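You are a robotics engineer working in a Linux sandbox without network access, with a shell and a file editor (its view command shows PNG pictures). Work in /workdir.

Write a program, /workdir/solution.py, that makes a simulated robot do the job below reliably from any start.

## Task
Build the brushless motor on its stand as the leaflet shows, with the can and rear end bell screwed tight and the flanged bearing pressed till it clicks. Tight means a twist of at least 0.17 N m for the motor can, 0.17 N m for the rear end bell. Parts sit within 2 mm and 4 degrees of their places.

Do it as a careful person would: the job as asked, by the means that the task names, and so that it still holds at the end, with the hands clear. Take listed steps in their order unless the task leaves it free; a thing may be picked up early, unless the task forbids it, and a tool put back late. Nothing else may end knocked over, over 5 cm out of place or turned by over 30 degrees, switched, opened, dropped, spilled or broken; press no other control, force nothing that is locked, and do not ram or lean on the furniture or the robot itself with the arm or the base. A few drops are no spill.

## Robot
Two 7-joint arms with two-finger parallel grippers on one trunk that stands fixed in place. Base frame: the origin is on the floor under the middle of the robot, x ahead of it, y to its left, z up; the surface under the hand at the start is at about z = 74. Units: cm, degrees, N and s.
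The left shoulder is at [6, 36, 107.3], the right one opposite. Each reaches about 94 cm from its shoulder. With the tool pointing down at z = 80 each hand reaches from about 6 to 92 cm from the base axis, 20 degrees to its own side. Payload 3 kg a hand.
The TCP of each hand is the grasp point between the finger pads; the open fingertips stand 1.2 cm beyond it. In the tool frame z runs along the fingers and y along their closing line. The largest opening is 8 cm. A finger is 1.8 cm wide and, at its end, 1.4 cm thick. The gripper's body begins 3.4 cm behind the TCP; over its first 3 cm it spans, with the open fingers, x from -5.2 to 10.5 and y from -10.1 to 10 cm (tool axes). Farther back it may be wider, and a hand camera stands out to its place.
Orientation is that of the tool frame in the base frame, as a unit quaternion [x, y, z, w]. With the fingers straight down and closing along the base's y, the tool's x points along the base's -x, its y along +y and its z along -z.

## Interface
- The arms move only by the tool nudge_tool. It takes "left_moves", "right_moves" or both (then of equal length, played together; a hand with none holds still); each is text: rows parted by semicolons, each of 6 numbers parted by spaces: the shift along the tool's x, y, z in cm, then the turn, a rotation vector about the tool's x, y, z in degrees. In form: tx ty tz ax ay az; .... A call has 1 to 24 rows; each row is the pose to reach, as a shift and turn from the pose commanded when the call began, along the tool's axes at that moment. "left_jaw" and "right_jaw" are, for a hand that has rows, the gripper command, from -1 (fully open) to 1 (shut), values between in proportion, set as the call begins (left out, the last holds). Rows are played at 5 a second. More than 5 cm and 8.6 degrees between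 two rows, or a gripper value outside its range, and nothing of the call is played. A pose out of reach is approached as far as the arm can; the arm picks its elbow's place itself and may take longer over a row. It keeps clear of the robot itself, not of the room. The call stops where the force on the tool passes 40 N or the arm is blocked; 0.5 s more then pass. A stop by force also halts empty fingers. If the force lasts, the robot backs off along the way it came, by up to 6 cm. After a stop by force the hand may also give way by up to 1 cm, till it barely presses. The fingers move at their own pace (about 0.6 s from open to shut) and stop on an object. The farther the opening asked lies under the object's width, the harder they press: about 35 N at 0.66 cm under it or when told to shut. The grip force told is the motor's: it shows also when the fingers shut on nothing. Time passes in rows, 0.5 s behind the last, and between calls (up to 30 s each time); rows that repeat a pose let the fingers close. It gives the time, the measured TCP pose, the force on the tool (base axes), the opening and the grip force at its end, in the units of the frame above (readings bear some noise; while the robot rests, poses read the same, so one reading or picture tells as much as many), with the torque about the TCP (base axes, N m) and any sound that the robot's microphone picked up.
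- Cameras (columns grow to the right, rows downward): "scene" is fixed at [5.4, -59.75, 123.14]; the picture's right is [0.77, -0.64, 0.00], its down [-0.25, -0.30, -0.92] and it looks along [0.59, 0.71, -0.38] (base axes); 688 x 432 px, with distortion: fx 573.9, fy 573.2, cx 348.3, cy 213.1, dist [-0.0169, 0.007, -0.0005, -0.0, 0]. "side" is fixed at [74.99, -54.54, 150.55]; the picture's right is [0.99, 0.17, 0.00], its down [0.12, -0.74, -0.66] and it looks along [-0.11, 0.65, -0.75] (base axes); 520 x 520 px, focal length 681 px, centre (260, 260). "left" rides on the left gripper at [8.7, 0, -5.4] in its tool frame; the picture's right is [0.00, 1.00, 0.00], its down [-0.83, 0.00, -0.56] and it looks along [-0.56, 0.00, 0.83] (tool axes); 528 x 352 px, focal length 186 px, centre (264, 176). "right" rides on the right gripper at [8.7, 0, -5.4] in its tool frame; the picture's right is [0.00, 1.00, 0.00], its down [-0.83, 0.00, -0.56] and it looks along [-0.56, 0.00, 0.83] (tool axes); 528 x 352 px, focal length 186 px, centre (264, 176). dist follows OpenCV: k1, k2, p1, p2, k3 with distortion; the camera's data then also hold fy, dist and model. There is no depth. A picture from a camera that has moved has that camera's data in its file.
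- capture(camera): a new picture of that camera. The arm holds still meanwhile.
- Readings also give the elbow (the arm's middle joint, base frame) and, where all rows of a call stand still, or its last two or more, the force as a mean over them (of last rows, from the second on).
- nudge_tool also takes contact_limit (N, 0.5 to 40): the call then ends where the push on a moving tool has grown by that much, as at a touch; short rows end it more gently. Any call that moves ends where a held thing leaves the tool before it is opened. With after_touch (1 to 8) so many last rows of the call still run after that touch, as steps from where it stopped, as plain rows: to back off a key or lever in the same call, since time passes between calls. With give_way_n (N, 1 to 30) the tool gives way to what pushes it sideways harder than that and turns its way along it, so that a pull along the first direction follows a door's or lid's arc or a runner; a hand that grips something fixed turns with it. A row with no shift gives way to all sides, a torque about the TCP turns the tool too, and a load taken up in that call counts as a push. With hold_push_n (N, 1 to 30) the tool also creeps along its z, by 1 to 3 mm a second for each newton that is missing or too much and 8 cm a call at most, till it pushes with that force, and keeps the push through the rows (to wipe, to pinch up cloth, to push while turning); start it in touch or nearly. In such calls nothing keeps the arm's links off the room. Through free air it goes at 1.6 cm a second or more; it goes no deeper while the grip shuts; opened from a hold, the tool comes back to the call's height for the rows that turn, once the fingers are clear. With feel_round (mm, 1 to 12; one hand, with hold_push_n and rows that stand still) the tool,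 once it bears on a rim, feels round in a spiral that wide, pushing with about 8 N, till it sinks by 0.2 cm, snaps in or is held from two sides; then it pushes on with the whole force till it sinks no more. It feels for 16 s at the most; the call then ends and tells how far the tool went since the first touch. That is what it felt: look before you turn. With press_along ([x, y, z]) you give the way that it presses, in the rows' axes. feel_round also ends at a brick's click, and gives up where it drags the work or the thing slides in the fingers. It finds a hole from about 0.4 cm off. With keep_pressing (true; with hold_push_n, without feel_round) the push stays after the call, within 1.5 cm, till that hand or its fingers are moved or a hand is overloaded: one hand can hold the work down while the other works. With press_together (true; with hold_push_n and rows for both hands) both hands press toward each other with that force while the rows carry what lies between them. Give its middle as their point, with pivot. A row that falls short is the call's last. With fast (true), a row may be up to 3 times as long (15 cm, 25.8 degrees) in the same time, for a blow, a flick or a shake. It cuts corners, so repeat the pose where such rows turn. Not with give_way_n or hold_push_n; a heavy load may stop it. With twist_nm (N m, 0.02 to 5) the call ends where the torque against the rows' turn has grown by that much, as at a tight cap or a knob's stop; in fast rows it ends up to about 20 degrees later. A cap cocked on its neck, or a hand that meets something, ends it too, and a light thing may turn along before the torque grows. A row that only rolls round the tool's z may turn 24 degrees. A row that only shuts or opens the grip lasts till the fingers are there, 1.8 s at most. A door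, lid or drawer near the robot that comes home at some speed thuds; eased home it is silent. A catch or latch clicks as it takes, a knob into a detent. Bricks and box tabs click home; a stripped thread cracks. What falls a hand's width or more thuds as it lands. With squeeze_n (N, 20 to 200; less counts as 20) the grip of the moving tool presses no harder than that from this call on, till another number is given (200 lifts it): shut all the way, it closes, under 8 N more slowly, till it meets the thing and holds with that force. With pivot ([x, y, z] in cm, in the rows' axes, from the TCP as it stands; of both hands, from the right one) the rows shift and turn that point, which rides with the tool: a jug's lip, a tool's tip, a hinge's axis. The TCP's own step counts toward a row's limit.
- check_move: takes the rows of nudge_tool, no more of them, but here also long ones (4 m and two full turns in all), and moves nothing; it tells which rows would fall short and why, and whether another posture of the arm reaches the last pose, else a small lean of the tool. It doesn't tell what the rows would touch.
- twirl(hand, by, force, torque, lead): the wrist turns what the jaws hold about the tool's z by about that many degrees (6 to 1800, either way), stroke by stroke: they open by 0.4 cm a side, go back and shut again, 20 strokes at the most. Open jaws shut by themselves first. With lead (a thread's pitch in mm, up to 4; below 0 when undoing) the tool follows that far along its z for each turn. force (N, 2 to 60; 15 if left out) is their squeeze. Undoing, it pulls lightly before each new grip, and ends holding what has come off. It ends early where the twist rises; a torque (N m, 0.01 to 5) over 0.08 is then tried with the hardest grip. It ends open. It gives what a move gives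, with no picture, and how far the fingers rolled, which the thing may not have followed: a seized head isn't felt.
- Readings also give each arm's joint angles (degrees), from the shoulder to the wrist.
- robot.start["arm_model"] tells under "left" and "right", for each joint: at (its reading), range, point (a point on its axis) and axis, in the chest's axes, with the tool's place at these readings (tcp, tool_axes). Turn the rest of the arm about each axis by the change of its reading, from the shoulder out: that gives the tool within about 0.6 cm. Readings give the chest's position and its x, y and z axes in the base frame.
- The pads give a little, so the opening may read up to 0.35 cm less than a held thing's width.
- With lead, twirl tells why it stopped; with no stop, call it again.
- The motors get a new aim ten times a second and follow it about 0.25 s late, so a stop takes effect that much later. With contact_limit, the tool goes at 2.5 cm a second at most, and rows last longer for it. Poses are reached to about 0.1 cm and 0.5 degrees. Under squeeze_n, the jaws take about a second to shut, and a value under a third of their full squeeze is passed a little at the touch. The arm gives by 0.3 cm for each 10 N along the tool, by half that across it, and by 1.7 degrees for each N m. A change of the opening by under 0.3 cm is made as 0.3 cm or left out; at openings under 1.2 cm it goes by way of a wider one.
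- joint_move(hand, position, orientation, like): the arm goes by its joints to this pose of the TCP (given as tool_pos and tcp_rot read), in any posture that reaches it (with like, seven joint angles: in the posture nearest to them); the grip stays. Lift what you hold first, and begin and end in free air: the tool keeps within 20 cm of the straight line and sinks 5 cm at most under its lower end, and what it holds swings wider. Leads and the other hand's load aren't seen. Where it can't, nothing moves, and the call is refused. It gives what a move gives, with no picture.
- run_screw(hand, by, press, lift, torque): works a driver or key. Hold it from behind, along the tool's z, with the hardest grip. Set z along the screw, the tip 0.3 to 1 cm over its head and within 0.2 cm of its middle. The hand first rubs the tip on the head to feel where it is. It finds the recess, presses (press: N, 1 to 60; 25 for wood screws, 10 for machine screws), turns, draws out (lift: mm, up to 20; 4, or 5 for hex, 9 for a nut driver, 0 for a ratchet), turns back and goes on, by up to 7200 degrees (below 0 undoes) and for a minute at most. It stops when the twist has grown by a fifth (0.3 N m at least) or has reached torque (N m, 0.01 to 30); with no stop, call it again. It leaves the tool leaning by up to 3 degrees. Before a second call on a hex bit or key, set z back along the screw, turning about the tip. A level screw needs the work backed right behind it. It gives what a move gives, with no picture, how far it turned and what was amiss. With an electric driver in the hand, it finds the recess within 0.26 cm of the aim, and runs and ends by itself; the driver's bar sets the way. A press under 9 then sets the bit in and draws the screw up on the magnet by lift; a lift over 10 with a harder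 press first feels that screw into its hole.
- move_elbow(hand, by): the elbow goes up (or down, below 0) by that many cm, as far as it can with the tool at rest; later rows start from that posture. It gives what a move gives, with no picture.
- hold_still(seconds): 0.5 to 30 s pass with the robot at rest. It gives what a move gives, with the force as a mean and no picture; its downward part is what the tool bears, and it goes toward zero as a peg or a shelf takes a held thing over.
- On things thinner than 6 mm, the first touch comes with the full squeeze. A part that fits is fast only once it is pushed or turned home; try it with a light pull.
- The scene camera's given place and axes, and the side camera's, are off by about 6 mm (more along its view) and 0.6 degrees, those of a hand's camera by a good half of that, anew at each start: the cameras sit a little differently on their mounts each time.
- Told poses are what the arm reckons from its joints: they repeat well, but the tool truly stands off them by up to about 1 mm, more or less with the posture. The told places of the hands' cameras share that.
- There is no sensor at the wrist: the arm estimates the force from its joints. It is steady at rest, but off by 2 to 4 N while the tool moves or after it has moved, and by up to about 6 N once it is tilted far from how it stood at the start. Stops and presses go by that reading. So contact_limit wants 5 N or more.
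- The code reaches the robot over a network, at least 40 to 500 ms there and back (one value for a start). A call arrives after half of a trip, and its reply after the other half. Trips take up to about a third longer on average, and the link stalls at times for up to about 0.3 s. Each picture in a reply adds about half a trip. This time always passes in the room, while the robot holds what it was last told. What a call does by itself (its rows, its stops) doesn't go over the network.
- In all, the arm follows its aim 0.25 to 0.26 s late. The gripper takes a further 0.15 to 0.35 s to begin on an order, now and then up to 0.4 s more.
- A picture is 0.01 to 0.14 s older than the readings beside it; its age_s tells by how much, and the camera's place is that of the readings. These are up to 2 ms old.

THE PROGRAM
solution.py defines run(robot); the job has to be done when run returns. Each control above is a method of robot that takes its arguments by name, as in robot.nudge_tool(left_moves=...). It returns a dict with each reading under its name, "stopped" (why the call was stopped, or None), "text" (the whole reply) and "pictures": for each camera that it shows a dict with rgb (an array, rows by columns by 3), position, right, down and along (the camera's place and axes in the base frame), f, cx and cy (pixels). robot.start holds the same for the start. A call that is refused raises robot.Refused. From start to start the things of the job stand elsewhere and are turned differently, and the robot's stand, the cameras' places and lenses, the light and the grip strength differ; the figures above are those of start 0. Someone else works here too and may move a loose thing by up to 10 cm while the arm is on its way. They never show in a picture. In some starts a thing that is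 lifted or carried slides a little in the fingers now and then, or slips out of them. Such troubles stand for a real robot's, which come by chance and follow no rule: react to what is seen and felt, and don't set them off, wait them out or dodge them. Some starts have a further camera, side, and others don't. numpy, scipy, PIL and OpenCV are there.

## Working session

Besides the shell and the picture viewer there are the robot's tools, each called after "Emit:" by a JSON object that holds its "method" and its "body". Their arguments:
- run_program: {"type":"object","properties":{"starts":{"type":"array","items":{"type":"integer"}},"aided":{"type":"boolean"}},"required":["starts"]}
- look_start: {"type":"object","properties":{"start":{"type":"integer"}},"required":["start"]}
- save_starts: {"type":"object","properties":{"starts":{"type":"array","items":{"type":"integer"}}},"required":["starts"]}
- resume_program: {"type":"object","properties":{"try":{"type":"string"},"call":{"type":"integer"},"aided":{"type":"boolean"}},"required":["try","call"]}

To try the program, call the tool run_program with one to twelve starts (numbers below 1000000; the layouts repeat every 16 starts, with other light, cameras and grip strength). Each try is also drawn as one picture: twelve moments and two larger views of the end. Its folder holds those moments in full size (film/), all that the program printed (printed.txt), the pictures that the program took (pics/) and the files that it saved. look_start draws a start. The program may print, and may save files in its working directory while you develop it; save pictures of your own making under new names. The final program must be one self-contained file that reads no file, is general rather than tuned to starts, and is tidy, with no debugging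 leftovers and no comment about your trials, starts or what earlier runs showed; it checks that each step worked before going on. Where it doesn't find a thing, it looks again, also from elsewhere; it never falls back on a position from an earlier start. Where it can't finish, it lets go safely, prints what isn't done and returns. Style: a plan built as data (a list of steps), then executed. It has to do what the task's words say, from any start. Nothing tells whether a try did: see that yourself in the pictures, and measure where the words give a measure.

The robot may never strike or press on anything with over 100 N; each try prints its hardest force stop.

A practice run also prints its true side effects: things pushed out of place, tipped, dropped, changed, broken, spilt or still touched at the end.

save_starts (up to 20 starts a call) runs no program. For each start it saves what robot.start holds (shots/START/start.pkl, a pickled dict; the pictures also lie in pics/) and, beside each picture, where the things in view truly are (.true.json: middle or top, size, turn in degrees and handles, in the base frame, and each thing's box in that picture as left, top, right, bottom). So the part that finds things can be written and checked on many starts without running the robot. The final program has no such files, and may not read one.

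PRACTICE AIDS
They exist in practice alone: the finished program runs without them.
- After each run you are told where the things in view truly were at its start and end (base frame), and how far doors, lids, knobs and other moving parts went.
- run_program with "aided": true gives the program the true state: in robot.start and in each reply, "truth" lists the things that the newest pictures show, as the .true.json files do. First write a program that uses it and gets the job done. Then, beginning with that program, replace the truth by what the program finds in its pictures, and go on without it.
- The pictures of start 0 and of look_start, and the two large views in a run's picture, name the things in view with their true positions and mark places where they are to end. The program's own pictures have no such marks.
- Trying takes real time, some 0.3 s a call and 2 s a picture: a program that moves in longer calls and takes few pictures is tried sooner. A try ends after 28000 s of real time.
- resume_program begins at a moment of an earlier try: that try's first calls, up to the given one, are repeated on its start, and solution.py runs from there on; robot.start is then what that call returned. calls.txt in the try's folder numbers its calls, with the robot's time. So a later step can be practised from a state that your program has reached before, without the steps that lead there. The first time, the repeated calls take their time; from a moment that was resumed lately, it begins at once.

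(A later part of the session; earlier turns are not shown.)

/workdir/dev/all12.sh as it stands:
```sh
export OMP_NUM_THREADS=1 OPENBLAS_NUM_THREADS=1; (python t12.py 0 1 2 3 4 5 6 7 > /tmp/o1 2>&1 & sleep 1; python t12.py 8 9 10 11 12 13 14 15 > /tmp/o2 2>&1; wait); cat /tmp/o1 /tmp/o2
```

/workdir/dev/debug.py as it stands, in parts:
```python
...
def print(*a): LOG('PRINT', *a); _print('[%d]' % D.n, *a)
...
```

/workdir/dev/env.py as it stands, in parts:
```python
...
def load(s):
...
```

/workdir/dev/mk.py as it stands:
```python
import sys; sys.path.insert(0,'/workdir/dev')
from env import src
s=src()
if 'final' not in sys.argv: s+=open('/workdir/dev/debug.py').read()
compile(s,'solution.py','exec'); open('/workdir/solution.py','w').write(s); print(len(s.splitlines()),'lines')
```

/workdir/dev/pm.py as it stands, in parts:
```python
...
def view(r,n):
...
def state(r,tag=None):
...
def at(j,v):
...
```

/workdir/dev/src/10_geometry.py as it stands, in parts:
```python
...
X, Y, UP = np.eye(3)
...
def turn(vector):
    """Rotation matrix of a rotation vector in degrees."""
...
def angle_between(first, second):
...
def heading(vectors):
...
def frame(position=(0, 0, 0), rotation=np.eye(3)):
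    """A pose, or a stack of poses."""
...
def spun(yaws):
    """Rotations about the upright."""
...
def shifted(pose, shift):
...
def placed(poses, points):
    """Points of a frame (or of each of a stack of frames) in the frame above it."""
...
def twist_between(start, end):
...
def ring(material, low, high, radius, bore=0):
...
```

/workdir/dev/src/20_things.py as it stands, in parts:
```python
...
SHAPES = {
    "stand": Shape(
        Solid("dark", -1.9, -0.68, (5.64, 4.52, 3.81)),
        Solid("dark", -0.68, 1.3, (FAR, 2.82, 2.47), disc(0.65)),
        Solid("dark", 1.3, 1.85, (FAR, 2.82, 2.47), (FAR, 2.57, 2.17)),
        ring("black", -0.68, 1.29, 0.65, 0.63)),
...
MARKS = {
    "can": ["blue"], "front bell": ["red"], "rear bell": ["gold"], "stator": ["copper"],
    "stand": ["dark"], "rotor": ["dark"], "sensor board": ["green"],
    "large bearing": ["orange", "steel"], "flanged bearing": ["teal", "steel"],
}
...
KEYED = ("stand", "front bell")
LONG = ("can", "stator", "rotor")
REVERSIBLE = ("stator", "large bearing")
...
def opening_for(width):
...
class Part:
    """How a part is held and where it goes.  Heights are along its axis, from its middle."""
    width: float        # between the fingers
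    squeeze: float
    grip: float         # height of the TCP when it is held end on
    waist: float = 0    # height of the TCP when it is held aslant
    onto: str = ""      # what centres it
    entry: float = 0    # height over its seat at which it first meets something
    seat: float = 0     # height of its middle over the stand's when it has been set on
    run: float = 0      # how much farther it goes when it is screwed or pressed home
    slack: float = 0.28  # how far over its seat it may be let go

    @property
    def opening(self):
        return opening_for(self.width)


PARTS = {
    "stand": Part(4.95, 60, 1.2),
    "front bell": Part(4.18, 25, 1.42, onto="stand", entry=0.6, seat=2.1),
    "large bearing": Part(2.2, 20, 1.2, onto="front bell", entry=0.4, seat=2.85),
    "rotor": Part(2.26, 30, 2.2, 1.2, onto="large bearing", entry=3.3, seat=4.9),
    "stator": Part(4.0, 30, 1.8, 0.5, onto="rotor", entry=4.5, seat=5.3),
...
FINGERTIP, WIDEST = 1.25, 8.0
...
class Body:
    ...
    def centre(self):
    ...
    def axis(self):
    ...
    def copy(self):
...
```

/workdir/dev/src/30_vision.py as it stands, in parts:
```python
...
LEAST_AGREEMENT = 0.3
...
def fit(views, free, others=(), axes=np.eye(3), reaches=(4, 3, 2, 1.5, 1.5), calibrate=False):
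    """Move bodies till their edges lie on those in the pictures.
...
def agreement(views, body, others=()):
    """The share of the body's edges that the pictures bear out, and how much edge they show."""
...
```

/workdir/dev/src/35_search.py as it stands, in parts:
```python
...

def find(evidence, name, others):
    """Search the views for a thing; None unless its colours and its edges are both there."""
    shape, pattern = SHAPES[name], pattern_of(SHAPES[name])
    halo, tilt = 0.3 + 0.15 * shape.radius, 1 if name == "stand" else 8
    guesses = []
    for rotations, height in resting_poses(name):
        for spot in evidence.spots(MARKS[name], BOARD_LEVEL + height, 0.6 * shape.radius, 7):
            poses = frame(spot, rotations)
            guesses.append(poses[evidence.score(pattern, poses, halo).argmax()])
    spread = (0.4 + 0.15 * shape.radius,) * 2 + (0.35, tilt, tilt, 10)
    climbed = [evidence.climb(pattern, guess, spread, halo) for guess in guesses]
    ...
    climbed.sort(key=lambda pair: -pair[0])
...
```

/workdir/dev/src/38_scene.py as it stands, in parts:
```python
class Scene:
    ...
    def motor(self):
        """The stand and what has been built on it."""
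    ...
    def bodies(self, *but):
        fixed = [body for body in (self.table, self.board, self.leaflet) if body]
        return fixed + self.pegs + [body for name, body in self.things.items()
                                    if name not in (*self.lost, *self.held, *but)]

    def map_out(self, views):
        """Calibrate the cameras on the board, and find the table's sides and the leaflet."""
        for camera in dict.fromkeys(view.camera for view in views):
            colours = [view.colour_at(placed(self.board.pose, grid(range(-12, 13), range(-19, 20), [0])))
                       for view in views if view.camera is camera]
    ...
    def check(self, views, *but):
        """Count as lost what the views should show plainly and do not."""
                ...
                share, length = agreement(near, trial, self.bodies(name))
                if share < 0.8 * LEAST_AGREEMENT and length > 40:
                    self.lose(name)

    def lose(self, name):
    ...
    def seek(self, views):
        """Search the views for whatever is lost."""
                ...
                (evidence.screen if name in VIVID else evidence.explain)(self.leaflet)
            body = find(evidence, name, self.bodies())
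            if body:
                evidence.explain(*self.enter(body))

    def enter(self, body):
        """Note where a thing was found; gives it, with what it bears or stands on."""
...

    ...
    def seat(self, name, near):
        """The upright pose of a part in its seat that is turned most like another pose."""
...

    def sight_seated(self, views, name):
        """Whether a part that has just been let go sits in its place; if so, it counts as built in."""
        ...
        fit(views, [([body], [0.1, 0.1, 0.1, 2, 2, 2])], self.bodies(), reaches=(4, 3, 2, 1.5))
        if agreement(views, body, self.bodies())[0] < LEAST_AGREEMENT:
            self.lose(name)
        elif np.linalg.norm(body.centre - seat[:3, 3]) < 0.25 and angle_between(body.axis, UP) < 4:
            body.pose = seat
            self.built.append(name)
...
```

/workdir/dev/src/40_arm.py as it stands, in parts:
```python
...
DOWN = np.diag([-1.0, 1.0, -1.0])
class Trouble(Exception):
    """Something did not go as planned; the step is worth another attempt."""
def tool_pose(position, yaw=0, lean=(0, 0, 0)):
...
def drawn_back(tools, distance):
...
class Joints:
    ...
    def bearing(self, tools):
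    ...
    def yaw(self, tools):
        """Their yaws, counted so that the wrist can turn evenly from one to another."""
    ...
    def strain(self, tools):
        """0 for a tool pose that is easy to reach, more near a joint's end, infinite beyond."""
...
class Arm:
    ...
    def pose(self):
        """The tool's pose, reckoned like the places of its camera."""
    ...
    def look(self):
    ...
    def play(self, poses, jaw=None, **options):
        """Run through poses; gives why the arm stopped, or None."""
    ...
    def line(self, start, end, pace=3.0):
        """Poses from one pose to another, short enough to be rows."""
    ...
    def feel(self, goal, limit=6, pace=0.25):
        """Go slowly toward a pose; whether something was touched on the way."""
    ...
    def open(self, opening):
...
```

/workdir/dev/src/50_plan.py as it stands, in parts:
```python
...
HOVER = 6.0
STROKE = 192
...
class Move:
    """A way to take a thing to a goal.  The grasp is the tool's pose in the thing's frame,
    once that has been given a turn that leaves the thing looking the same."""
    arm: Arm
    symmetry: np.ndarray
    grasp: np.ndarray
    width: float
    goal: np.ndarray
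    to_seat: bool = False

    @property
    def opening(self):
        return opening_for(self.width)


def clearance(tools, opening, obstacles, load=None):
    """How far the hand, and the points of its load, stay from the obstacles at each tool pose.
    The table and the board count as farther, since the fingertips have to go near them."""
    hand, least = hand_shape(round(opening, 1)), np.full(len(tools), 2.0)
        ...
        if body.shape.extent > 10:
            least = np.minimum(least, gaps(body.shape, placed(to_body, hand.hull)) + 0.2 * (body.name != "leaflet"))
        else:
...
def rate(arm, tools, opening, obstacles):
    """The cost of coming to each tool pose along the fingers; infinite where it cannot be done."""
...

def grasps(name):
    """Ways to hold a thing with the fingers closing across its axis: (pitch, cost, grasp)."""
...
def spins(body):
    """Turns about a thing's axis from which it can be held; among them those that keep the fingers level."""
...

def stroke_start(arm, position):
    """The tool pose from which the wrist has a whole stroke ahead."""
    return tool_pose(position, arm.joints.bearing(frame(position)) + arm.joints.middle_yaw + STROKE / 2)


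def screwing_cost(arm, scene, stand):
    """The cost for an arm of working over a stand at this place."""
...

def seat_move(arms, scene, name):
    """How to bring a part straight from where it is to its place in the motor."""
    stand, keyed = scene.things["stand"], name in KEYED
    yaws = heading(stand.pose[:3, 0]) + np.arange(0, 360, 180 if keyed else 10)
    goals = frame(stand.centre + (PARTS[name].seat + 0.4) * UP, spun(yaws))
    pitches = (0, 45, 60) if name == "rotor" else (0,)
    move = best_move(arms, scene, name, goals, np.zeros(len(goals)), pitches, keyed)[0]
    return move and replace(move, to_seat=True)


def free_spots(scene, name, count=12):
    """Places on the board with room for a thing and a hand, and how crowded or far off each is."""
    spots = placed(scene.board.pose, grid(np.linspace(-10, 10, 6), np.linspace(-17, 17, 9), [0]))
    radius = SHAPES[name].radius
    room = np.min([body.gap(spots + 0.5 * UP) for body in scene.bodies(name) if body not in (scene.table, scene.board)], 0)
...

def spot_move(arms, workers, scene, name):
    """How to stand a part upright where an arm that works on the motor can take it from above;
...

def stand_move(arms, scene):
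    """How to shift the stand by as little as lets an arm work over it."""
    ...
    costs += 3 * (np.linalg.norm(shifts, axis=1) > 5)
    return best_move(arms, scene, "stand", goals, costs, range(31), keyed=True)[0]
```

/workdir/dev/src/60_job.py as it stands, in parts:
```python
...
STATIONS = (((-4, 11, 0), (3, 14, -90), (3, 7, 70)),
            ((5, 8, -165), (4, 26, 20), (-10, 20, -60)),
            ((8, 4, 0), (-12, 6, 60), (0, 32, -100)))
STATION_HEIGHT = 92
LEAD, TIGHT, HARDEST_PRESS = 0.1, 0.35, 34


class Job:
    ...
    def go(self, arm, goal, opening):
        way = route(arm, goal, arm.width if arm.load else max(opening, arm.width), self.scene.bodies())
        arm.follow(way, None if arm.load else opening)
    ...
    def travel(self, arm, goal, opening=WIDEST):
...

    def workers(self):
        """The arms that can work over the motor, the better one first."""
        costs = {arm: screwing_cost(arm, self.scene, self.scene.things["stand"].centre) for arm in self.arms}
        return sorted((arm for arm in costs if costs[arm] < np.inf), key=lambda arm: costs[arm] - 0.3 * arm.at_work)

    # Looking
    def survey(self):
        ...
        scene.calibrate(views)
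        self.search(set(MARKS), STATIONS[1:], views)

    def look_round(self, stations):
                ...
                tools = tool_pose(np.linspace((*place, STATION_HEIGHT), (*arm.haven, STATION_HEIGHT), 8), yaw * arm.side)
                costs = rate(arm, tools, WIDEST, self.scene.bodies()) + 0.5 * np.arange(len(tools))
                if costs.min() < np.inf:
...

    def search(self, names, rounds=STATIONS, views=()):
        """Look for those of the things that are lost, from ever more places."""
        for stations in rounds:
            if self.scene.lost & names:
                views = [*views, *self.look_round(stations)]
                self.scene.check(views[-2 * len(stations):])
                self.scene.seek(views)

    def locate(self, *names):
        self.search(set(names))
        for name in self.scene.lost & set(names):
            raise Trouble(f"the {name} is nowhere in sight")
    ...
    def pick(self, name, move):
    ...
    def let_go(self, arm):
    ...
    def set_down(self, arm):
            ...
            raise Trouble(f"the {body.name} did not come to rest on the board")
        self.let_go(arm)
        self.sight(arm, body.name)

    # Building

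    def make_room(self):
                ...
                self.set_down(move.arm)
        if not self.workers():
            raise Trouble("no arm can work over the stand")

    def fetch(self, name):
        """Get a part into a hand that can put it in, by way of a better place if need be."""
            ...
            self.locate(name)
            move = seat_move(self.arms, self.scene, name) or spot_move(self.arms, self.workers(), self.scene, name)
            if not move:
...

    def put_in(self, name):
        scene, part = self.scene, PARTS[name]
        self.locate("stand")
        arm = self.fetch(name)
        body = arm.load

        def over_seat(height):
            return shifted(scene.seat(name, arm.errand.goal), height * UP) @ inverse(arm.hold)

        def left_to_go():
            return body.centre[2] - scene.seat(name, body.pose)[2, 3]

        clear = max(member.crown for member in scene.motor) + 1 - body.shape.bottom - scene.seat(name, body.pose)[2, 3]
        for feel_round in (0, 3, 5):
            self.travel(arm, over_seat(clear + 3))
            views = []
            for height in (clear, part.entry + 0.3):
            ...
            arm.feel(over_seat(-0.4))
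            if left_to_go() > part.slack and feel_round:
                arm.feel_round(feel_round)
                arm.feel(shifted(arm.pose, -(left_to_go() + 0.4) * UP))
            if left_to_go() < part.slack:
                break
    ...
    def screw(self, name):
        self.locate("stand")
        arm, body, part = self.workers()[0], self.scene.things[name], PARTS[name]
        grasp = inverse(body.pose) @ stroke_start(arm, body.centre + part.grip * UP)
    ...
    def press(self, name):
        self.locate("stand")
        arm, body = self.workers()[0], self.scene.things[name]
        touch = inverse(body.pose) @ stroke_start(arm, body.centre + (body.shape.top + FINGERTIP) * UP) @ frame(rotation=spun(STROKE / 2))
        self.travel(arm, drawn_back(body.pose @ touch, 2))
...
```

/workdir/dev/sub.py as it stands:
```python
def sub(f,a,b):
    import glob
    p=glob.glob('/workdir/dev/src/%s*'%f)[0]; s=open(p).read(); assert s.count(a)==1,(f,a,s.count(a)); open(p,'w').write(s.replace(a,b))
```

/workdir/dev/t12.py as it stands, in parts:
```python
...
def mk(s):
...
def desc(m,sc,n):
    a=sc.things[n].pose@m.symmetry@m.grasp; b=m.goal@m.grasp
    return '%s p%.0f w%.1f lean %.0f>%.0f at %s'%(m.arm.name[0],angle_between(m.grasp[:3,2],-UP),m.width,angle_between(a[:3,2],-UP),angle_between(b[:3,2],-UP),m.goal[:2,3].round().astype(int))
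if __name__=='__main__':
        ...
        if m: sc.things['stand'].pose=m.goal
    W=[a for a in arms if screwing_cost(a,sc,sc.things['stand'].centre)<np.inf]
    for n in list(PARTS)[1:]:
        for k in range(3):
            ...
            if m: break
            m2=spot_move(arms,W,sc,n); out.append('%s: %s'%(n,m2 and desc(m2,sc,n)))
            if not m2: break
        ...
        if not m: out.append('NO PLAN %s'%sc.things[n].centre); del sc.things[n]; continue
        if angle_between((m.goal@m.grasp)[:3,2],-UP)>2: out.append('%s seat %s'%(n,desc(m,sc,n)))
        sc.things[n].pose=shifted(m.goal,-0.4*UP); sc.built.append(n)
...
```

```bash
cd /workdir/dev; python - <<'EOF'
from sub import sub
sub('20','''        ring("green", -0.2, -0.09, 1.995, 0.8),
        ring("black", -0.09, 0.2, 1.14, 0.8), spacing=0.2),''','''        ring("green", -0.25, -0.08, 1.99, 0.86),
        ring("black", -0.08, 0.24, 1.13, 0.86),
        ring("dark", 0.24, 0.25, 1.13, 0.86), spacing=0.2),''')
sub('20','2.5, 2.08),','2.5, 2.15),\n        ring("blue", 2.5, 2.55, 2.2, 2.0),')
sub('20','Part(4.0, 20, 0.95, onto="can", entry=1.4, seat=8.75, slack=0.42)','Part(4.0, 20, 0.9, onto="can", entry=1.4, seat=8.75, slack=0.38)')
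sub('38','there = share > LEAST_AGREEMENT and length > 15','there = share > LEAST_AGREEMENT * (1 if len(views) == 1 else 0.7) and length > 15')
sub('40','''        stopped = self.play(np.r_[poses, poses[-1:]], None if opening is None else 1 - 2 * opening / WIDEST)
        miss = twist_between(self.pose, poses[-1])
        if stopped or np.abs(miss[:3]).max() > 1 or np.abs(miss[3:]).max() > 5:
            raise Trouble(f"the {self.name} arm did not get where it was going")
''','''        goal = poses[-1]
        for _ in range(2):
            if self.play(np.r_[poses, [goal]], None if opening is None else 1 - 2 * opening / WIDEST):
                break
            if (np.abs(twist_between(self.pose, goal)) < (0.6, 0.6, 0.6, 4, 4, 4)).all():
                return
            poses = self.line(self.pose, goal)
        raise Trouble(f"the {self.name} arm did not get where it was going")
''')
EOF
cat > /tmp/a.py <<'EOF'
import sys; sys.path.insert(0,'/workdir/dev')
from t12 import *
for s in (5,12,13):
    arms,sc=mk(s); n='sensor board'; b=sc.things[n]; st=sc.things['stand']; print(s,b.centre,'stand',st.centre,'board',sc.board.centre, 'leaf',sc.leaflet.centre)
    for a in arms:
        row=[]
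        for pitch in (0,15,30):
            g=[g for p,c,g in grasps(n) if abs(p)==pitch and c==0]
            T=np.concatenate([b.pose@spins(b)@x for x in g]); U=np.concatenate([frame(st.centre+9.15*UP)@spins(b)@x for x in g])
            row.append('p%d pick %.1f/%.1f seat %.1f/%.1f'%(pitch,a.joints.strain(T).min(),rate(a,T,5.8,sc.bodies()).min(),a.joints.strain(U).min(),rate(a,U,5.8,sc.bodies()).min()))
        print('  ',a.name,' | '.join(row))
EOF
python /tmp/a.py; python - <<'EOF'
import cv2,glob,numpy as np,pickle
ims=[]
for s in (0,2,5):
    d=pickle.load(open(glob.glob('/workdir/runs/01[56]_start%d/data.pkl'%s)[0],'rb'))
    v=[v for v in d['views'] if v['tag']=='over' and v['hand']==('left' if s==5 else 'right')][0]
    ims.append(v['pic']['rgb'][:,:,::-1])
cv2.imwrite('/workdir/v/a.png',np.hstack(ims))
EOF
```

```text
5 [78.6 -9.5 76. ] stand [75.7  7.4 76.7] board [70.7  7.3 74.8] leaf [92.   6.8 74. ]
   left p0 pick inf/inf seat 0.0/0.0 | p15 pick inf/inf seat 0.0/0.1 | p30 pick 0.8/0.9 seat 0.0/0.2
   right p0 pick 0.3/0.4 seat inf/inf | p15 pick 0.0/0.2 seat 0.2/0.1 | p30 pick 0.0/0.4 seat 0.0/0.2
12 [ 72.2 -12.   76. ] stand [78.9 11.6 76.7] board [66.   5.6 74.8] leaf [86.7  2.6 74. ]
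   left p0 pick inf/inf seat 0.1/0.1 | p15 pick 0.3/0.3 seat 0.0/0.1 | p30 pick 0.1/0.4 seat 0.0/0.2
   right p0 pick 0.0/0.1 seat inf/inf | p15 pick 0.0/0.2 seat inf/inf | p30 pick 0.0/0.3 seat 0.4/0.5
13 [76.1 -0.7 75.9] stand [58.2 31.4 76.7] board [65.6 14.7 74.7] leaf [86.6 16.3 74. ]
   left p0 pick inf/inf seat 0.0/0.0 | p15 pick 0.0/0.2 seat 0.0/0.1 | p30 pick 0.0/0.4 seat 0.0/0.2
   right p0 pick 0.7/0.7 seat inf/inf | p15 pick 0.0/0.2 seat inf/inf | p30 pick 0.0/0.4 seat 0.2/0.3
```

View /workdir/v/a.png

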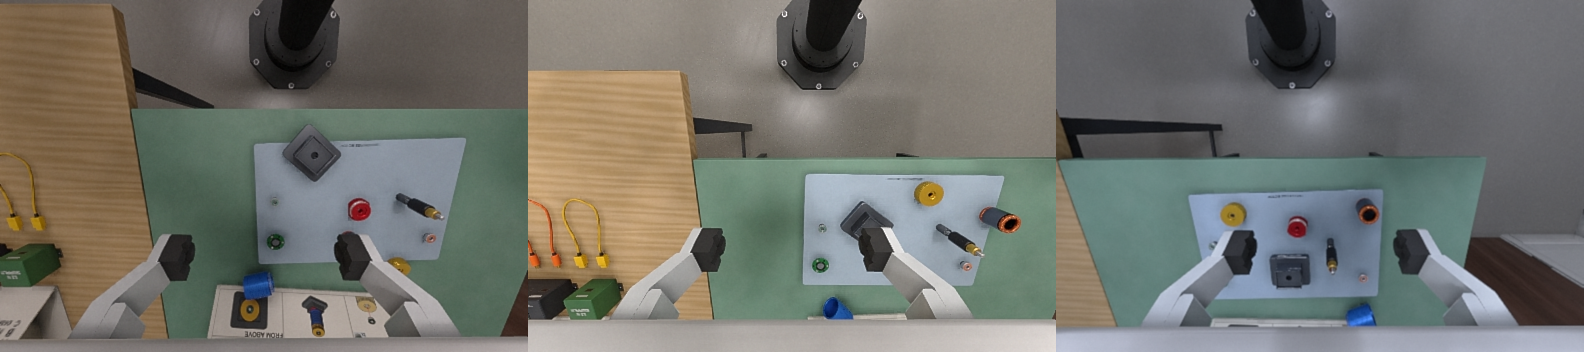

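```bash
cat > /tmp/a.py <<'EOF'
import sys; sys.path.insert(0,'/workdir/dev')
from t12 import *
for s in (0,2,5):
    arms,sc=mk(s); n='can'; b=sc.things[n]; print(s,b.centre,b.axis,'leaf',sc.leaflet.centre,'yaw %.0f'%heading(sc.leaflet.pose[:3,1]),'board far edge %.1f'%(sc.board.centre[0]+14))
    for m in ('front bell','large bearing','rotor','stator'): del sc.things[m]
    O=sc.bodies(n); turns=frame(rotation=spun(heading(b.pose[2,:3])+np.arange(0,360,5)))
    fam={'across':([frame(h*UP,turn(p*Y)@DOWN)@frame((0,0,-k)) for p in range(-135,136,15) for h in (-1.2,0,1.2) for k in (0,.8)],6.8),
         'ends':([frame((2.0,0,0),turn(90*Y)@DOWN@spun(q))@frame(rotation=turn(r*X)) for q in (90,-90) for r in (0,)],7.9),
         'ends tilt':([frame((2.0,0,0),turn(p*UP)@turn(90*Y)@DOWN@spun(q)) for q in (90,-90) for p in (-45,-30,-15,15,30,45)],7.9)}
    for th in (15,30): fam['yaw%d'%th]=([frame((0,0,0),turn(e*th*X)@turn(p*Y)@DOWN) for p in range(-135,136,15) for e in (-1,1)],8.0)
    for k,(G,op) in fam.items():
        T=np.concatenate([b.pose@turns@g for g in G]); T=T[angle_between(T[:,:3,2],-UP)<63]
        c=clearance(T,op,O); out=[]
        for a in arms:
            ok=np.isfinite(a.joints.strain(T)); i=np.argmax(np.where(ok,c,-9))
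            out.append('%s best %.1f lean %.0f roll %.0f n>0.5: %d'%(a.name,c[i],angle_between(T[i,:3,2],-UP),np.degrees(np.arcsin(T[i,2,1])),(ok&(c>.5)).sum()) if ok.any() else a.name+' none')
        print('  ',k,'any %.1f'%c.max(),' | '.join(out))
EOF
python /tmp/a.py
```

```text
0 [ 78.6 -16.1  76.5] [-0.3  1.   0. ] leaf [82.  -5.3 74. ] yaw 86 board far edge 73.7
   across any 0.2 left none | right best 0.1 lean 28 roll -25 n>0.5: 0
   ends any 2.0 left none | right best 1.8 lean 20 roll 1 n>0.5: 6
   ends tilt any 2.0 left none | right best 2.0 lean 20 roll 1 n>0.5: 30
   yaw15 any -0.5 left none | right best -0.5 lean 52 roll -20 n>0.5: 0
   yaw30 any -0.2 left none | right best -0.2 lean 39 roll -14 n>0.5: 0
2 [88.2 -3.5 76.3] [ 0.8  0.7 -0. ] leaf [90.3 10.2 74. ] yaw 92 board far edge 80.9
   across any 1.2 left none | right best 0.6 lean 30 roll -10 n>0.5: 1
   ends any -0.0 left none | right none
   ends tilt any -0.0 left none | right none
   yaw15 any 0.4 left none | right none
   yaw30 any 1.0 left none | right none
5 [89.4 24.2 76.4] [ 0.4 -0.9  0. ] leaf [92.   6.8 74. ] yaw 89 board far edge 84.7
   across any 0.5 left best 0.5 lean 34 roll 15 n>0.5: 2 | right none
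   ends any 2.0 left best 2.0 lean 25 roll -1 n>0.5: 11 | right none
   ends tilt any 2.0 left best 2.0 lean 15 roll -1 n>0.5: 70 | right none
   yaw15 any -0.3 left best -0.3 lean 38 roll -14 n>0.5: 0 | right none
   yaw30 any 0.2 left best 0.0 lean 27 roll 12 n>0.5: 0 | right none
```

```bash
cd /workdir/dev; python - <<'EOF'
from sub import sub
s=open('src/50_plan.py').read()
a=s.index('def grasps(name)'); b=s.index('def stroke_start')
s=s[:a]+'''def end_grasps(name, pitches):
    """Ways to take a part by its upper end, with the fingertips at one level: (cost, grasp)."""
    tips = frame((PARTS[name].grip - FINGERTIP) * UP)
    return [(abs(pitch) / 30 + 4 * back, tips @ frame(back * UP, turn(pitch * Y) @ DOWN)
             @ frame((0.55 * np.sign(-pitch), 0, -FINGERTIP)))
            for pitch in {*pitches, *np.negative(pitches)} for back in (0, 0.12, 0.24)]


def side_grasps(name, pitches, shifts=(0,)):
    """Ways to take a long part by its waist, or by a place a little along from there."""
    return [(back + 0.1 * abs(shift), drawn_back(frame((PARTS[name].waist + shift) * UP, turn(pitch * Y) @ DOWN), back))
            for pitch in {*pitches, *np.negative(pitches)} for back in (0, 0.6) for shift in shifts]


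def length_grasps(name):
    """Ways to take a lying tube from end to end, by the upper part of its wall."""
    return [(0, frame(0.82 * SHAPES[name].radius * X, turn(90 * Y) @ DOWN @ spun(roll))) for roll in (-90, 90)]


def symmetries(body):
    """Turns about a thing's axis from which it can be held; among them those that keep the fingers level."""
    angles = np.arange(0, 360, 180) if body.name == "stand" else heading(body.pose[2, :3]) + np.arange(0, 360, 6)
    ends = [0, 180] if body.name in REVERSIBLE else [0]
    return np.concatenate([frame(rotation=spun(angles) @ turn(end * X)) for end in ends])


def best_move(arms, scene, name, ways, goals, goal_costs, width=None):
    """The cheapest move that picks a thing up in one of these ways and brings it to one of
    the goals.  Unless it is keyed, it may arrive turned any way about its axis."""
    body, width, keyed = scene.things[name], width or PARTS[name].width, name in KEYED
    turns, picks = symmetries(body), []
    tools = np.concatenate([body.pose @ turns @ grasp for _, grasp in ways])
    askew = np.degrees(np.arcsin(np.abs(tools[:, 2, 1]).clip(0, 1)))
    for arm in arms:
        costs = rate(arm, tools, opening_for(width), scene.bodies()) + (askew / 30) ** 2 + 0.3 * (not arm.at_work)
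        picks += [(cost + ways[number // len(turns)][0], arm, number) for number, cost in enumerate(costs)]
    best, rated = NO_MOVE, {}
    for cost, arm, number in sorted(picks, key=lambda pick: pick[0]):
        if cost + goal_costs.min() >= best.cost:
            break
        way, spin = divmod(number, len(turns))
        symmetry, grasp = (frame(), turns[spin] @ ways[way][1]) if keyed else (turns[spin], ways[way][1])
        key, places = (arm, number if keyed else way), goals @ grasp
        if key not in rated:
            rated[key] = goal_costs + rate(arm, places, opening_for(width), scene.bodies(name))
        totals = cost + rated[key] + 0.002 * np.abs(arm.joints.yaw(places) - arm.joints.yaw(tools[number]))
        if totals.min() < best.cost:
            best = Move(totals.min(), arm, symmetry, grasp, width, goals[totals.argmin()])
    return best


'''+s[b:]
a=s.index('def seat_move'); b=s.index('def free_spots')
s=s[:a]+'''def seat_move(arms, scene, name):
    """How to bring a part straight from where it is to just over its place in the motor."""
    stand = scene.things["stand"]
    yaws = heading(stand.pose[:3, 0]) + np.arange(0, 360, 180 if name in KEYED else 10)
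    goals = frame(stand.centre + (PARTS[name].seat + 0.5) * UP, spun(yaws))
    for pitches in ((0,), (15, 30)):
        ways = end_grasps(name, pitches) + (side_grasps(name, (45, 60)) if name == "rotor" else [])
        move = best_move(arms, scene, name, ways, goals, np.zeros(len(goals)))
        if move:
            break
    return replace(move, to_seat=True)


'''+s[b:]
a=s.index('def spot_move'); b=s.index('def stand_move')
s=s[:a]+'''def spot_move(arms, scene, name):
    """How to stand a part upright on a place from which it can be put in; failing that,
    how to lay it where it can be stood up next."""
    shape, part, others = SHAPES[name], PARTS[name], scene.bodies(name)
    spots, costs = free_spots(scene, name)
    if not len(spots):
        return NO_MOVE
    yaws = spun(np.arange(0, 360, 20))

    def outlook(rotations, height, takers, next_ways):
        goals = frame(spots[:, None] + height * UP, rotations).reshape(-1, 4, 4)
        ahead = np.min([cost + rate(arm, goals @ grasp, part.opening, others)
                        for arm in takers for cost, grasp in next_ways], 0)
        return goals, costs[:, None] + ahead.reshape(len(spots), -1)

    goals, ahead = outlook(yaws, -shape.bottom, workers(arms, scene), end_grasps(name, (0,))[::2])
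    ways = end_grasps(name, (0, 15, 30)) + (side_grasps(name, (45, 60)) if name in LONG else [])
    moves = [best_move(arms, scene, name, ways, goals, np.repeat(ahead.min(1), len(yaws)) - 1)]
    if moves[0].cost > 3 and name in LONG:
        goals, ahead = outlook(yaws @ turn(-90 * Y), shape.radius, arms, side_grasps(name, (45,))[::2])
        goals, ahead = np.r_[goals, goals @ frame(rotation=spun(180))], np.tile(ahead.ravel(), 2)
        reach = min(shape.top, 3) - 0.8
        ways = side_grasps(name, range(45, 136, 15), np.array([-reach, 0, reach]) - part.waist)
        moves.append(best_move(arms, scene, name, ways, goals, ahead))
        if 2 * shape.top < WIDEST:
            moves.append(best_move(arms, scene, name, length_grasps(name), goals, ahead + 0.5, 2 * shape.top))
    return min(moves, key=lambda move: move.cost)


'''+s[b:]
open('src/50_plan.py','w').write(s)
sub('50','''return best_move(arms, scene, "stand", goals, costs, range(31), keyed=True)[0]''','''return best_move(arms, scene, "stand", end_grasps("stand", (0, 15, 30)), goals, costs)''')
sub('50','''    arm: Arm
    symmetry: np.ndarray
    grasp: np.ndarray
    width: float
    goal: np.ndarray
    to_seat: bool = False

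''','''    cost: float
    arm: Arm = None
    symmetry: np.ndarray = None
    grasp: np.ndarray = None
    width: float = 0
    goal: np.ndarray = None
    to_seat: bool = False

    def __bool__(self):
        return self.arm is not None

''')
sub('50','''        return opening_for(self.width)
''','''        return opening_for(self.width)


NO_MOVE = Move(np.inf)
''')
sub('50','''def seat_move''','''def workers(arms, scene):
    """The arms that can work over the motor, the better one first."""
    costs = {arm: screwing_cost(arm, scene, scene.things["stand"].centre) - 0.3 * arm.at_work for arm in arms}
    return sorted((arm for arm in arms if costs[arm] < np.inf), key=costs.get)


def seat_move''')
sub('50','''+ 0.2 * (body.name != "leaflet"))''','''+ (-0.3 if body.name == "leaflet" else 0.2))''')
sub('50','''    The table and the board count as farther, since the fingertips have to go near them."""''','''    The table and the board count as farther, since the fingertips have to go near them,
    and the leaflet as nearer, since its place is less sure."""''')
sub('60','''    def workers(self):
        """The arms that can work over the motor, the better one first."""
        costs = {arm: screwing_cost(arm, self.scene, self.scene.things["stand"].centre) for arm in self.arms}
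        return sorted((arm for arm in costs if costs[arm] < np.inf), key=lambda arm: costs[arm] - 0.3 * arm.at_work)
''','''    def worker(self):
        for arm in workers(self.arms, self.scene):
            return arm
        raise Trouble("no arm can work over the stand")
''')
sub('60','''        if not self.workers():
            raise Trouble("no arm can work over the stand")
''','''        self.worker()
''')
sub('60','spot_move(self.arms, self.workers(), self.scene, name)','spot_move(self.arms, self.scene, name)')
sub('60','arm, body, part = self.workers()[0]','arm, body, part = self.worker()')
sub('60','arm, body = self.workers()[0]','arm, body = self.worker()')
sub('20','Part(4.18, 25, 1.42','Part(4.18, 25, 1.45')
s=open('t12.py').read().replace("    W=[a for a in arms if screwing_cost(a,sc,sc.things['stand'].centre)<np.inf]\n","").replace("spot_move(arms,W,sc,n)","spot_move(arms,sc,n)").replace("-0.4*UP","-0.5*UP").replace("(m2 and desc(m2,sc,n))","(desc(m2,sc,n) if m2 else None)").replace("m2 and desc(m2,sc,n)","desc(m2,sc,n) if m2 else None")
s=s.replace("at %s'%(","c%.1f'%(").replace(",m.goal[:2,3].round().astype(int))",",m.cost)")
open('t12.py','w').write(s)
EOF
timeout 560 sh all12.sh; python - <<'EOF'
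import sys; sys.path.insert(0,'/workdir/dev')
from t12 import *
for c,g in end_grasps('sensor board',(30,))[::3]:
    print(placed(g,np.array([[-.9,0,1.25],[.9,0,1.25]])).round(2).tolist())
EOF
```

```text
0 [0. 0.] can: None | NO PLAN [ 78.6 -16.1  76.5] t 12
Traceback (most recent call last):
  File "/workdir/dev/t12.py", line 31, in <module>
    if angle_between((m.goal@m.grasp)[:3,2],-UP)>2: out.append('%s sec%.1f'%(n,desc(m,sc,n)))
                                                               ~~~~~~~~~~~~^~~~~~~~~~~~~~~~~
TypeError: must be real number, not str
Traceback (most recent call last):
  File "/workdir/dev/t12.py", line 31, in <module>
    if angle_between((m.goal@m.grasp)[:3,2],-UP)>2: out.append('%s sec%.1f'%(n,desc(m,sc,n)))
                                                               ~~~~~~~~~~~~^~~~~~~~~~~~~~~~~
TypeError: must be real number, not str
[[0.3, 0.0, -0.18], [-1.26, 0.0, -1.08]]
[[1.26, 0.0, -1.08], [-0.3, 0.0, -0.18]]
```

```bash
cd /workdir/dev; python - <<'EOF'
from sub import sub
sub('50','0.55 * np.sign(-pitch)','0.55 * np.sign(pitch)')
s=open('t12.py').read().replace("'%s sec%.1f'%(n,","'%s seat %s'%(n,")
open('t12.py','w').write(s)
EOF
cat > /tmp/a.py <<'EOF'
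import sys; sys.path.insert(0,'/workdir/dev')
from t12 import *
arms,sc=mk(0); n='can'; b=sc.things[n]; a=arms[1]
T=np.concatenate([b.pose@symmetries(b)@g for c,g in length_grasps(n)]); T=T[angle_between(T[:,:3,2],-UP)<30]
print(angle_between(T[:,:3,2],-UP)); print(a.joints.strain(T)); print(a.joints.strain(drawn_back(T,6)))
for body in sc.bodies():
    c=clearance(T,8,[body])
    if c.min()<1: print(body.name,c)
EOF
python /tmp/a.py
```

```text
[ 1.3  6.1 12.1 18.  24.  24.  18.  12.1  6.1  1.3  6.1 12.1 18.  24.  24.  18.  12.1  6.1]
[0.  0.4 inf inf inf inf 0.4 0.  0.  0.2 0.5 inf inf inf inf 0.7 0.3 0.2]
[0.  0.4 inf inf inf inf 0.3 0.  0.  0.2 0.6 inf inf inf inf 0.6 0.2 0.2]
leaflet [ 0.6  0.  -1.2 -2.6 -3.9  1.6  1.5  1.4  1.2 -3.5 -4.6 -5.6 -6.5 -7.4  1.3  0.1 -1.2 -2.4]
can [0.8 0.8 0.8 0.9 0.8 0.8 0.8 0.8 0.9 0.8 0.8 0.8 0.8 0.8 0.8 0.8 0.8 0.9]
```

```bash
cd /workdir/dev; python - <<'EOF'
from sub import sub
sub('50','''        goals, ahead = outlook(yaws @ turn(-90 * Y), shape.radius, arms, side_grasps(name, (45,))[::2])
''','''        slants = [(0, frame(part.waist * UP, spun(spin) @ turn(pitch * Y) @ DOWN)) for spin, pitch in ((0, 45), (180, -45))]
        goals, ahead = outlook(yaws @ turn(-90 * Y), shape.radius, arms, slants)
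''')
EOF
timeout 560 sh all12.sh
```

```text
0 [0. 0.] can: r p90 w6.3 lean 6>0 c1.8 | can: l p60 w5.0 lean 30>60 c1.1 t 18
1 [0. 0.] can: r p60 w5.0 lean 29>60 c1.2 t 15
2 [0. 0.] front bell seat l p15 w4.2 lean 3>15 c2.1 | can: r p120 w5.0 lean 28>30 c3.8 | can: l p60 w5.0 lean 30>60 c1.3 t 15
3 [0. 0.] can: l p60 w5.0 lean 30>60 c1.6 | rear bell seat r p30 w5.0 lean 18>30 c2.5 t 13
4 [0. 0.] can: l p90 w5.0 lean 13>0 c1.6 | can: l p60 w5.0 lean 30>60 c1.0 | rear bell seat l p15 w5.0 lean 2>15 c1.1 t 17
5 [ 0. inf] can: l p90 w6.3 lean 24>0 c2.3 | can: r p60 w5.0 lean 30>60 c1.2 | sensor board seat r p15 w4.0 lean 15>15 c1.4 t 17
6 [0. 0.] stator: r p75 w4.0 lean 14>15 c2.6 | stator: r p60 w4.0 lean 30>60 c1.4 | can: l p90 w5.0 lean 1>0 c1.6 | can: r p60 w5.0 lean 31>60 c1.1 t 38
7 [inf inf] stand r p15 w5.0 lean 15>15 c1.5 | large bearing seat l p15 w2.2 lean 15>15 c2.0 | stator seat l p30 w4.0 lean 12>30 c2.0 | can: l p60 w5.0 lean 29>60 c1.0 t 16
8 [0. 0.] front bell seat l p30 w4.2 lean 18>30 c2.2 | can: r p60 w5.0 lean 29>60 c1.9 t 14
9 [0.  0.1] can: l p105 w5.0 lean 8>15 c2.0 | can: r p60 w5.0 lean 30>60 c1.1 t 19
10 [0.  0.6] stator: l p60 w4.0 lean 31>60 c2.0 | can: l p90 w6.3 lean 6>0 c1.9 | can: l p45 w5.0 lean 45>45 c1.5 t 21
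11 [0. 0.] can seat l p30 w5.0 lean 59>30 c3.1 t 9
12 [0.2 inf] can: r p60 w5.0 lean 29>60 c1.1 | sensor board seat l p15 w4.0 lean 15>15 c1.5 t 14
13 [ 0. inf] can: l p60 w5.0 lean 31>60 c1.8 | sensor board seat l p15 w4.0 lean 15>15 c1.4 t 13
14 [0. 0.] can: l p60 w5.0 lean 33>60 c2.2 | rear bell seat r p15 w5.0 lean 2>15 c1.1 t 13
15 [0. 0.] can: l p60 w5.0 lean 33>60 c2.6 t 12
```

```bash
cat > /tmp/a.py <<'EOF'
import sys,re; sys.path.insert(0,'/workdir/dev')
from pm import *
import collections
res=collections.defaultdict(list)
for d in sorted(glob.glob('/workdir/runs/024*')):
    r=os.path.basename(d); j=state(r); sc=j.scene; st=sc.things['stand']
    for f in sorted(glob.glob(d+'/v*.pkl'))[8:70:2]:
        n=int(f[-7:-4]); v=view(r,n); at(j,v)
        for name,b in sc.things.items():
            t=v.d['truth'].get(name)
            if np.linalg.norm(v.eye-b.centre)>20+4*b.shape.extent or np.linalg.norm(b.centre-t['centre'])>.5 or b.centre[2]>80 or (name!='stand' and np.linalg.norm((b.centre-st.centre)[:2])<2): continue
            tr=b.copy(); fit([v],[([tr],[.15]*3+[1]*3)],sc.bodies(name),reaches=(3,2)); s,l=agreement([v],tr,sc.bodies(name))
            if l>40: res[name].append((round(s,2),int(l),r[4:],n))
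for k,v in res.items(): print(k,len(v),[(float(a),b,c,d) for a,b,c,d in sorted(v)[:3]])
EOF
python /tmp/a.py
```

```text
can 56 [(0.27, 89, 'start6', 37), (0.28, 96, 'start6', 44), (0.32, 43, 'start3', 110)]
front bell 11 [(0.77, 279, 'start3', 79), (0.83, 246, 'start3', 54), (0.83, 264, 'start3', 25)]
stand 91 [(0.27, 88, 'start6', 278), (0.28, 97, 'start6', 229), (0.32, 90, 'start6', 205)]
flanged bearing 23 [(0.23, 159, 'start6', 289), (0.3, 185, 'start4', 35), (0.34, 144, 'start4', 240)]
stator 27 [(0.44, 177, 'start6', 99), (0.49, 59, 'start3', 98), (0.54, 70, 'start7', 112)]
rotor 22 [(0.75, 134, 'start4', 64), (0.77, 105, 'start3', 39), (0.77, 108, 'start3', 73)]
large bearing 14 [(0.63, 314, 'start4', 29), (0.69, 267, 'start7', 81), (0.75, 345, 'start3', 102)]
sensor board 31 [(0.52, 399, 'start4', 244), (0.56, 403, 'start7', 217), (0.58, 318, 'start3', 54)]
rear bell 41 [(0.69, 76, 'start7', 72), (0.79, 68, 'start7', 81), (0.79, 70, 'start7', 187)]
```

```bash
cd /workdir/dev; python - <<'EOF'
from sub import sub
sub('38','share < 0.8 * LEAST_AGREEMENT and length > 40','share < 0.65 * LEAST_AGREEMENT and length > 40')
sub('38','''        return fixed + self.pegs + [body for name, body in self.things.items()
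                                    if name not in (*self.lost, *self.held, *but)]
''','''        return fixed + self.pegs + [body for name, body in self.things.items()
                                    if name not in (*self.lost, *self.held, *but)]

    def obstacles(self):
        """All bodies but those in the hands, the lost ones too where they were last seen."""
        return self.bodies() + [body for name, body in self.things.items() if name in self.lost]
''')
sub('38','''            body = find(evidence, name, self.bodies())
''','''            body = find(evidence, name, self.bodies(), self.places_on_motor(name))
''')
sub('38','''    def enter(self, body):''','''    def places_on_motor(self, name):
        """Where a part may have come down if it fell over the motor."""
        if PARTS[name].onto not in set(self.built) - self.lost:
            return []
        return [shifted(self.seat(name, frame()), height * UP) for height in np.linspace(0, PARTS[name].entry, 3)]

    def enter(self, body):''')
sub('38','''        if agreement(views, body, self.bodies())[0] < LEAST_AGREEMENT:
            self.lose(name)
        elif np.linalg.norm(body.centre - seat[:3, 3]) < 0.25 and angle_between(body.axis, UP) < 4:
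''','''        if agreement(views, body, self.bodies())[0] < LEAST_AGREEMENT:
            self.lose(name)
        elif self.in_seat(name):
''')
sub('38','''    def sight_seated(self''','''    def in_seat(self, name):
        body = self.things[name]
        if name in REVERSIBLE and body.axis[2] < 0:
            body.pose = body.pose @ frame(rotation=turn(180 * X))
        miss = twist_between(self.seat(name, body.pose), body.pose)
        return np.linalg.norm(miss[:3]) < 0.25 and np.linalg.norm(miss[3:5]) < 4 and abs(miss[5]) < 6

    def sight_seated(self''')
sub('35','def find(evidence, name, others):','def find(evidence, name, others, hints=()):')
sub('35','    guesses = []\n','    guesses = list(hints)\n')
sub('50','''tips @ frame(back * UP, turn(pitch * Y) @ DOWN)
             @ frame((0.55 * np.sign(pitch), 0, -FINGERTIP)))
            for pitch in {*pitches, *np.negative(pitches)} for back in (0, 0.12, 0.24)]''','''tips @ frame(back * UP, turn(pitch * Y) @ DOWN)
             @ frame((0.55 * np.sign(pitch), 0, -FINGERTIP - 0.3 * np.tan(np.radians(abs(pitch))))))
            for pitch in {*pitches, *np.negative(pitches)} for back in (0, 0.12, 0.24)]''')
sub('20','Part(4.0, 20, 0.9, onto="can", entry=1.4, seat=8.75, slack=0.38)','Part(2.26, 20, 1.25, onto="can", entry=1.4, seat=8.75)')
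sub('20','''    slack: float = 0.28  # how far over its seat it may be let go
''','')
sub('60','part.slack and feel','SLACK and feel')
sub('60','left_to_go() < part.slack','left_to_go() < SLACK')
sub('60','STATION_HEIGHT = 92\n','STATION_HEIGHT = 92\nSLACK = 0.28\n')
sub('60','max(opening, arm.width), self.scene.bodies())','max(opening, arm.width), self.scene.obstacles())')
sub('60','rate(arm, tools, WIDEST, self.scene.bodies())','rate(arm, tools, WIDEST, self.scene.obstacles())')
sub('60','''        self.search(set(MARKS), STATIONS[1:], views)
''','''        for stations in STATIONS[1:]:
            if scene.lost:
                views = self.search(stations, views)
''')
sub('60','''    def search(self, names, rounds=STATIONS, views=()):
        """Look for those of the things that are lost, from ever more places."""
        for stations in rounds:
            if self.scene.lost & names:
                views = [*views, *self.look_round(stations)]
                self.scene.check(views[-2 * len(stations):], *(arm.load.name for arm in self.arms if arm.load))
                self.scene.seek(views)
'''.replace(", *(arm.load.name for arm in self.arms if arm.load)",""),'''    def search(self, stations, earlier):
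        views = self.look_round(stations)
        self.scene.check(views)
        self.scene.seek(earlier + views)
        return earlier + views
''')
sub('60','''        self.search(set(names))
''','''        """Look for whatever is lost, and for these things from ever more places."""
        views = []
        for stations in STATIONS:
            if self.scene.lost & set(names if views else MARKS):
                views = self.search(stations, views)
''')
s=open('src/60_job.py').read()
a=s.index('    def put_in'); b=s.index('        def over_seat')
s=s[:a]+'''    def put_in(self, name):
        self.locate("stand", name)
        if name in self.scene.held or not self.scene.in_seat(name):
            arm = self.fetch(name)
            self.insert(arm)
        else:
            arm = self.worker()
            self.travel(arm, over_middle(arm, self.scene.things[name].centre + (PARTS[name].grip + HOVER) * UP))
        if not self.scene.sight_seated([arm.look()], name):
            raise Trouble(f"the {name} does not sit right")

    def insert(self, arm):
        scene, body = self.scene, arm.load
        name, part = body.name, PARTS[body.name]

'''+s[b:]
open('src/60_job.py','w').write(s)
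sub('60','''        self.let_go(arm)
        if not scene.sight_seated([arm.look()], name):
            raise Trouble(f"the {name} does not sit right")
''','''        self.let_go(arm)
''')
sub('60','stroke_start(arm, body.centre + (body.shape.top + FINGERTIP) * UP) @ frame(rotation=spun(STROKE / 2))','over_middle(arm, body.centre + (body.shape.top + FINGERTIP) * UP)')
sub('50','''def stroke_start(arm, position):
    """The tool pose from which the wrist has a whole stroke ahead."""
    return tool_pose(position, arm.joints.bearing(frame(position)) + arm.joints.middle_yaw + STROKE / 2)
''','''def over_middle(arm, position):
    """The tool pose at a place with the wrist in the middle of its range."""
    return tool_pose(position, arm.joints.bearing(frame(position)) + arm.joints.middle_yaw)


def stroke_start(arm, position):
    """The tool pose from which the wrist has a whole stroke ahead."""
    return over_middle(arm, position) @ frame(rotation=spun(-STROKE / 2))
''')
EOF
python mk.py; cat > /workdir/dev/sum.py <<'EOF'
"""summary of a batch of runs"""
import sys,glob,re
for d in sorted(glob.glob('/workdir/runs/%s*'%sys.argv[1])):
    try: L=open(d+'/log.txt').read().splitlines()
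    except Exception: continue
    step=''; ev=[]; fmax=0
    for l in L:
        n=l.split()[0]
        if '=====' in l and 'recover' not in l: step=' '.join(l.split()[2:-2]).replace('put_in ','')
        if 'feel_round' in l: ev.append('%s:feel(%s)'%(n,step))
        if 'LOST' in l: ev.append('%s:lost(%s)'%(n,l.split('LOST ')[1]))
        if 'thud' in l or 'crack' in l: ev.append('%s:%s'%(n,'thud' if 'thud' in l else 'CRACK'))
        if 'reach' in l: ev.append('%s:reach'%n)
        if 'stopped' in l and 'TOUCH' not in l and 'torque' not in l: ev.append('%s:STOP'%n)
    print(d.split('/')[-1],' '.join(ev))
EOF
```

```text
1812 lines
```

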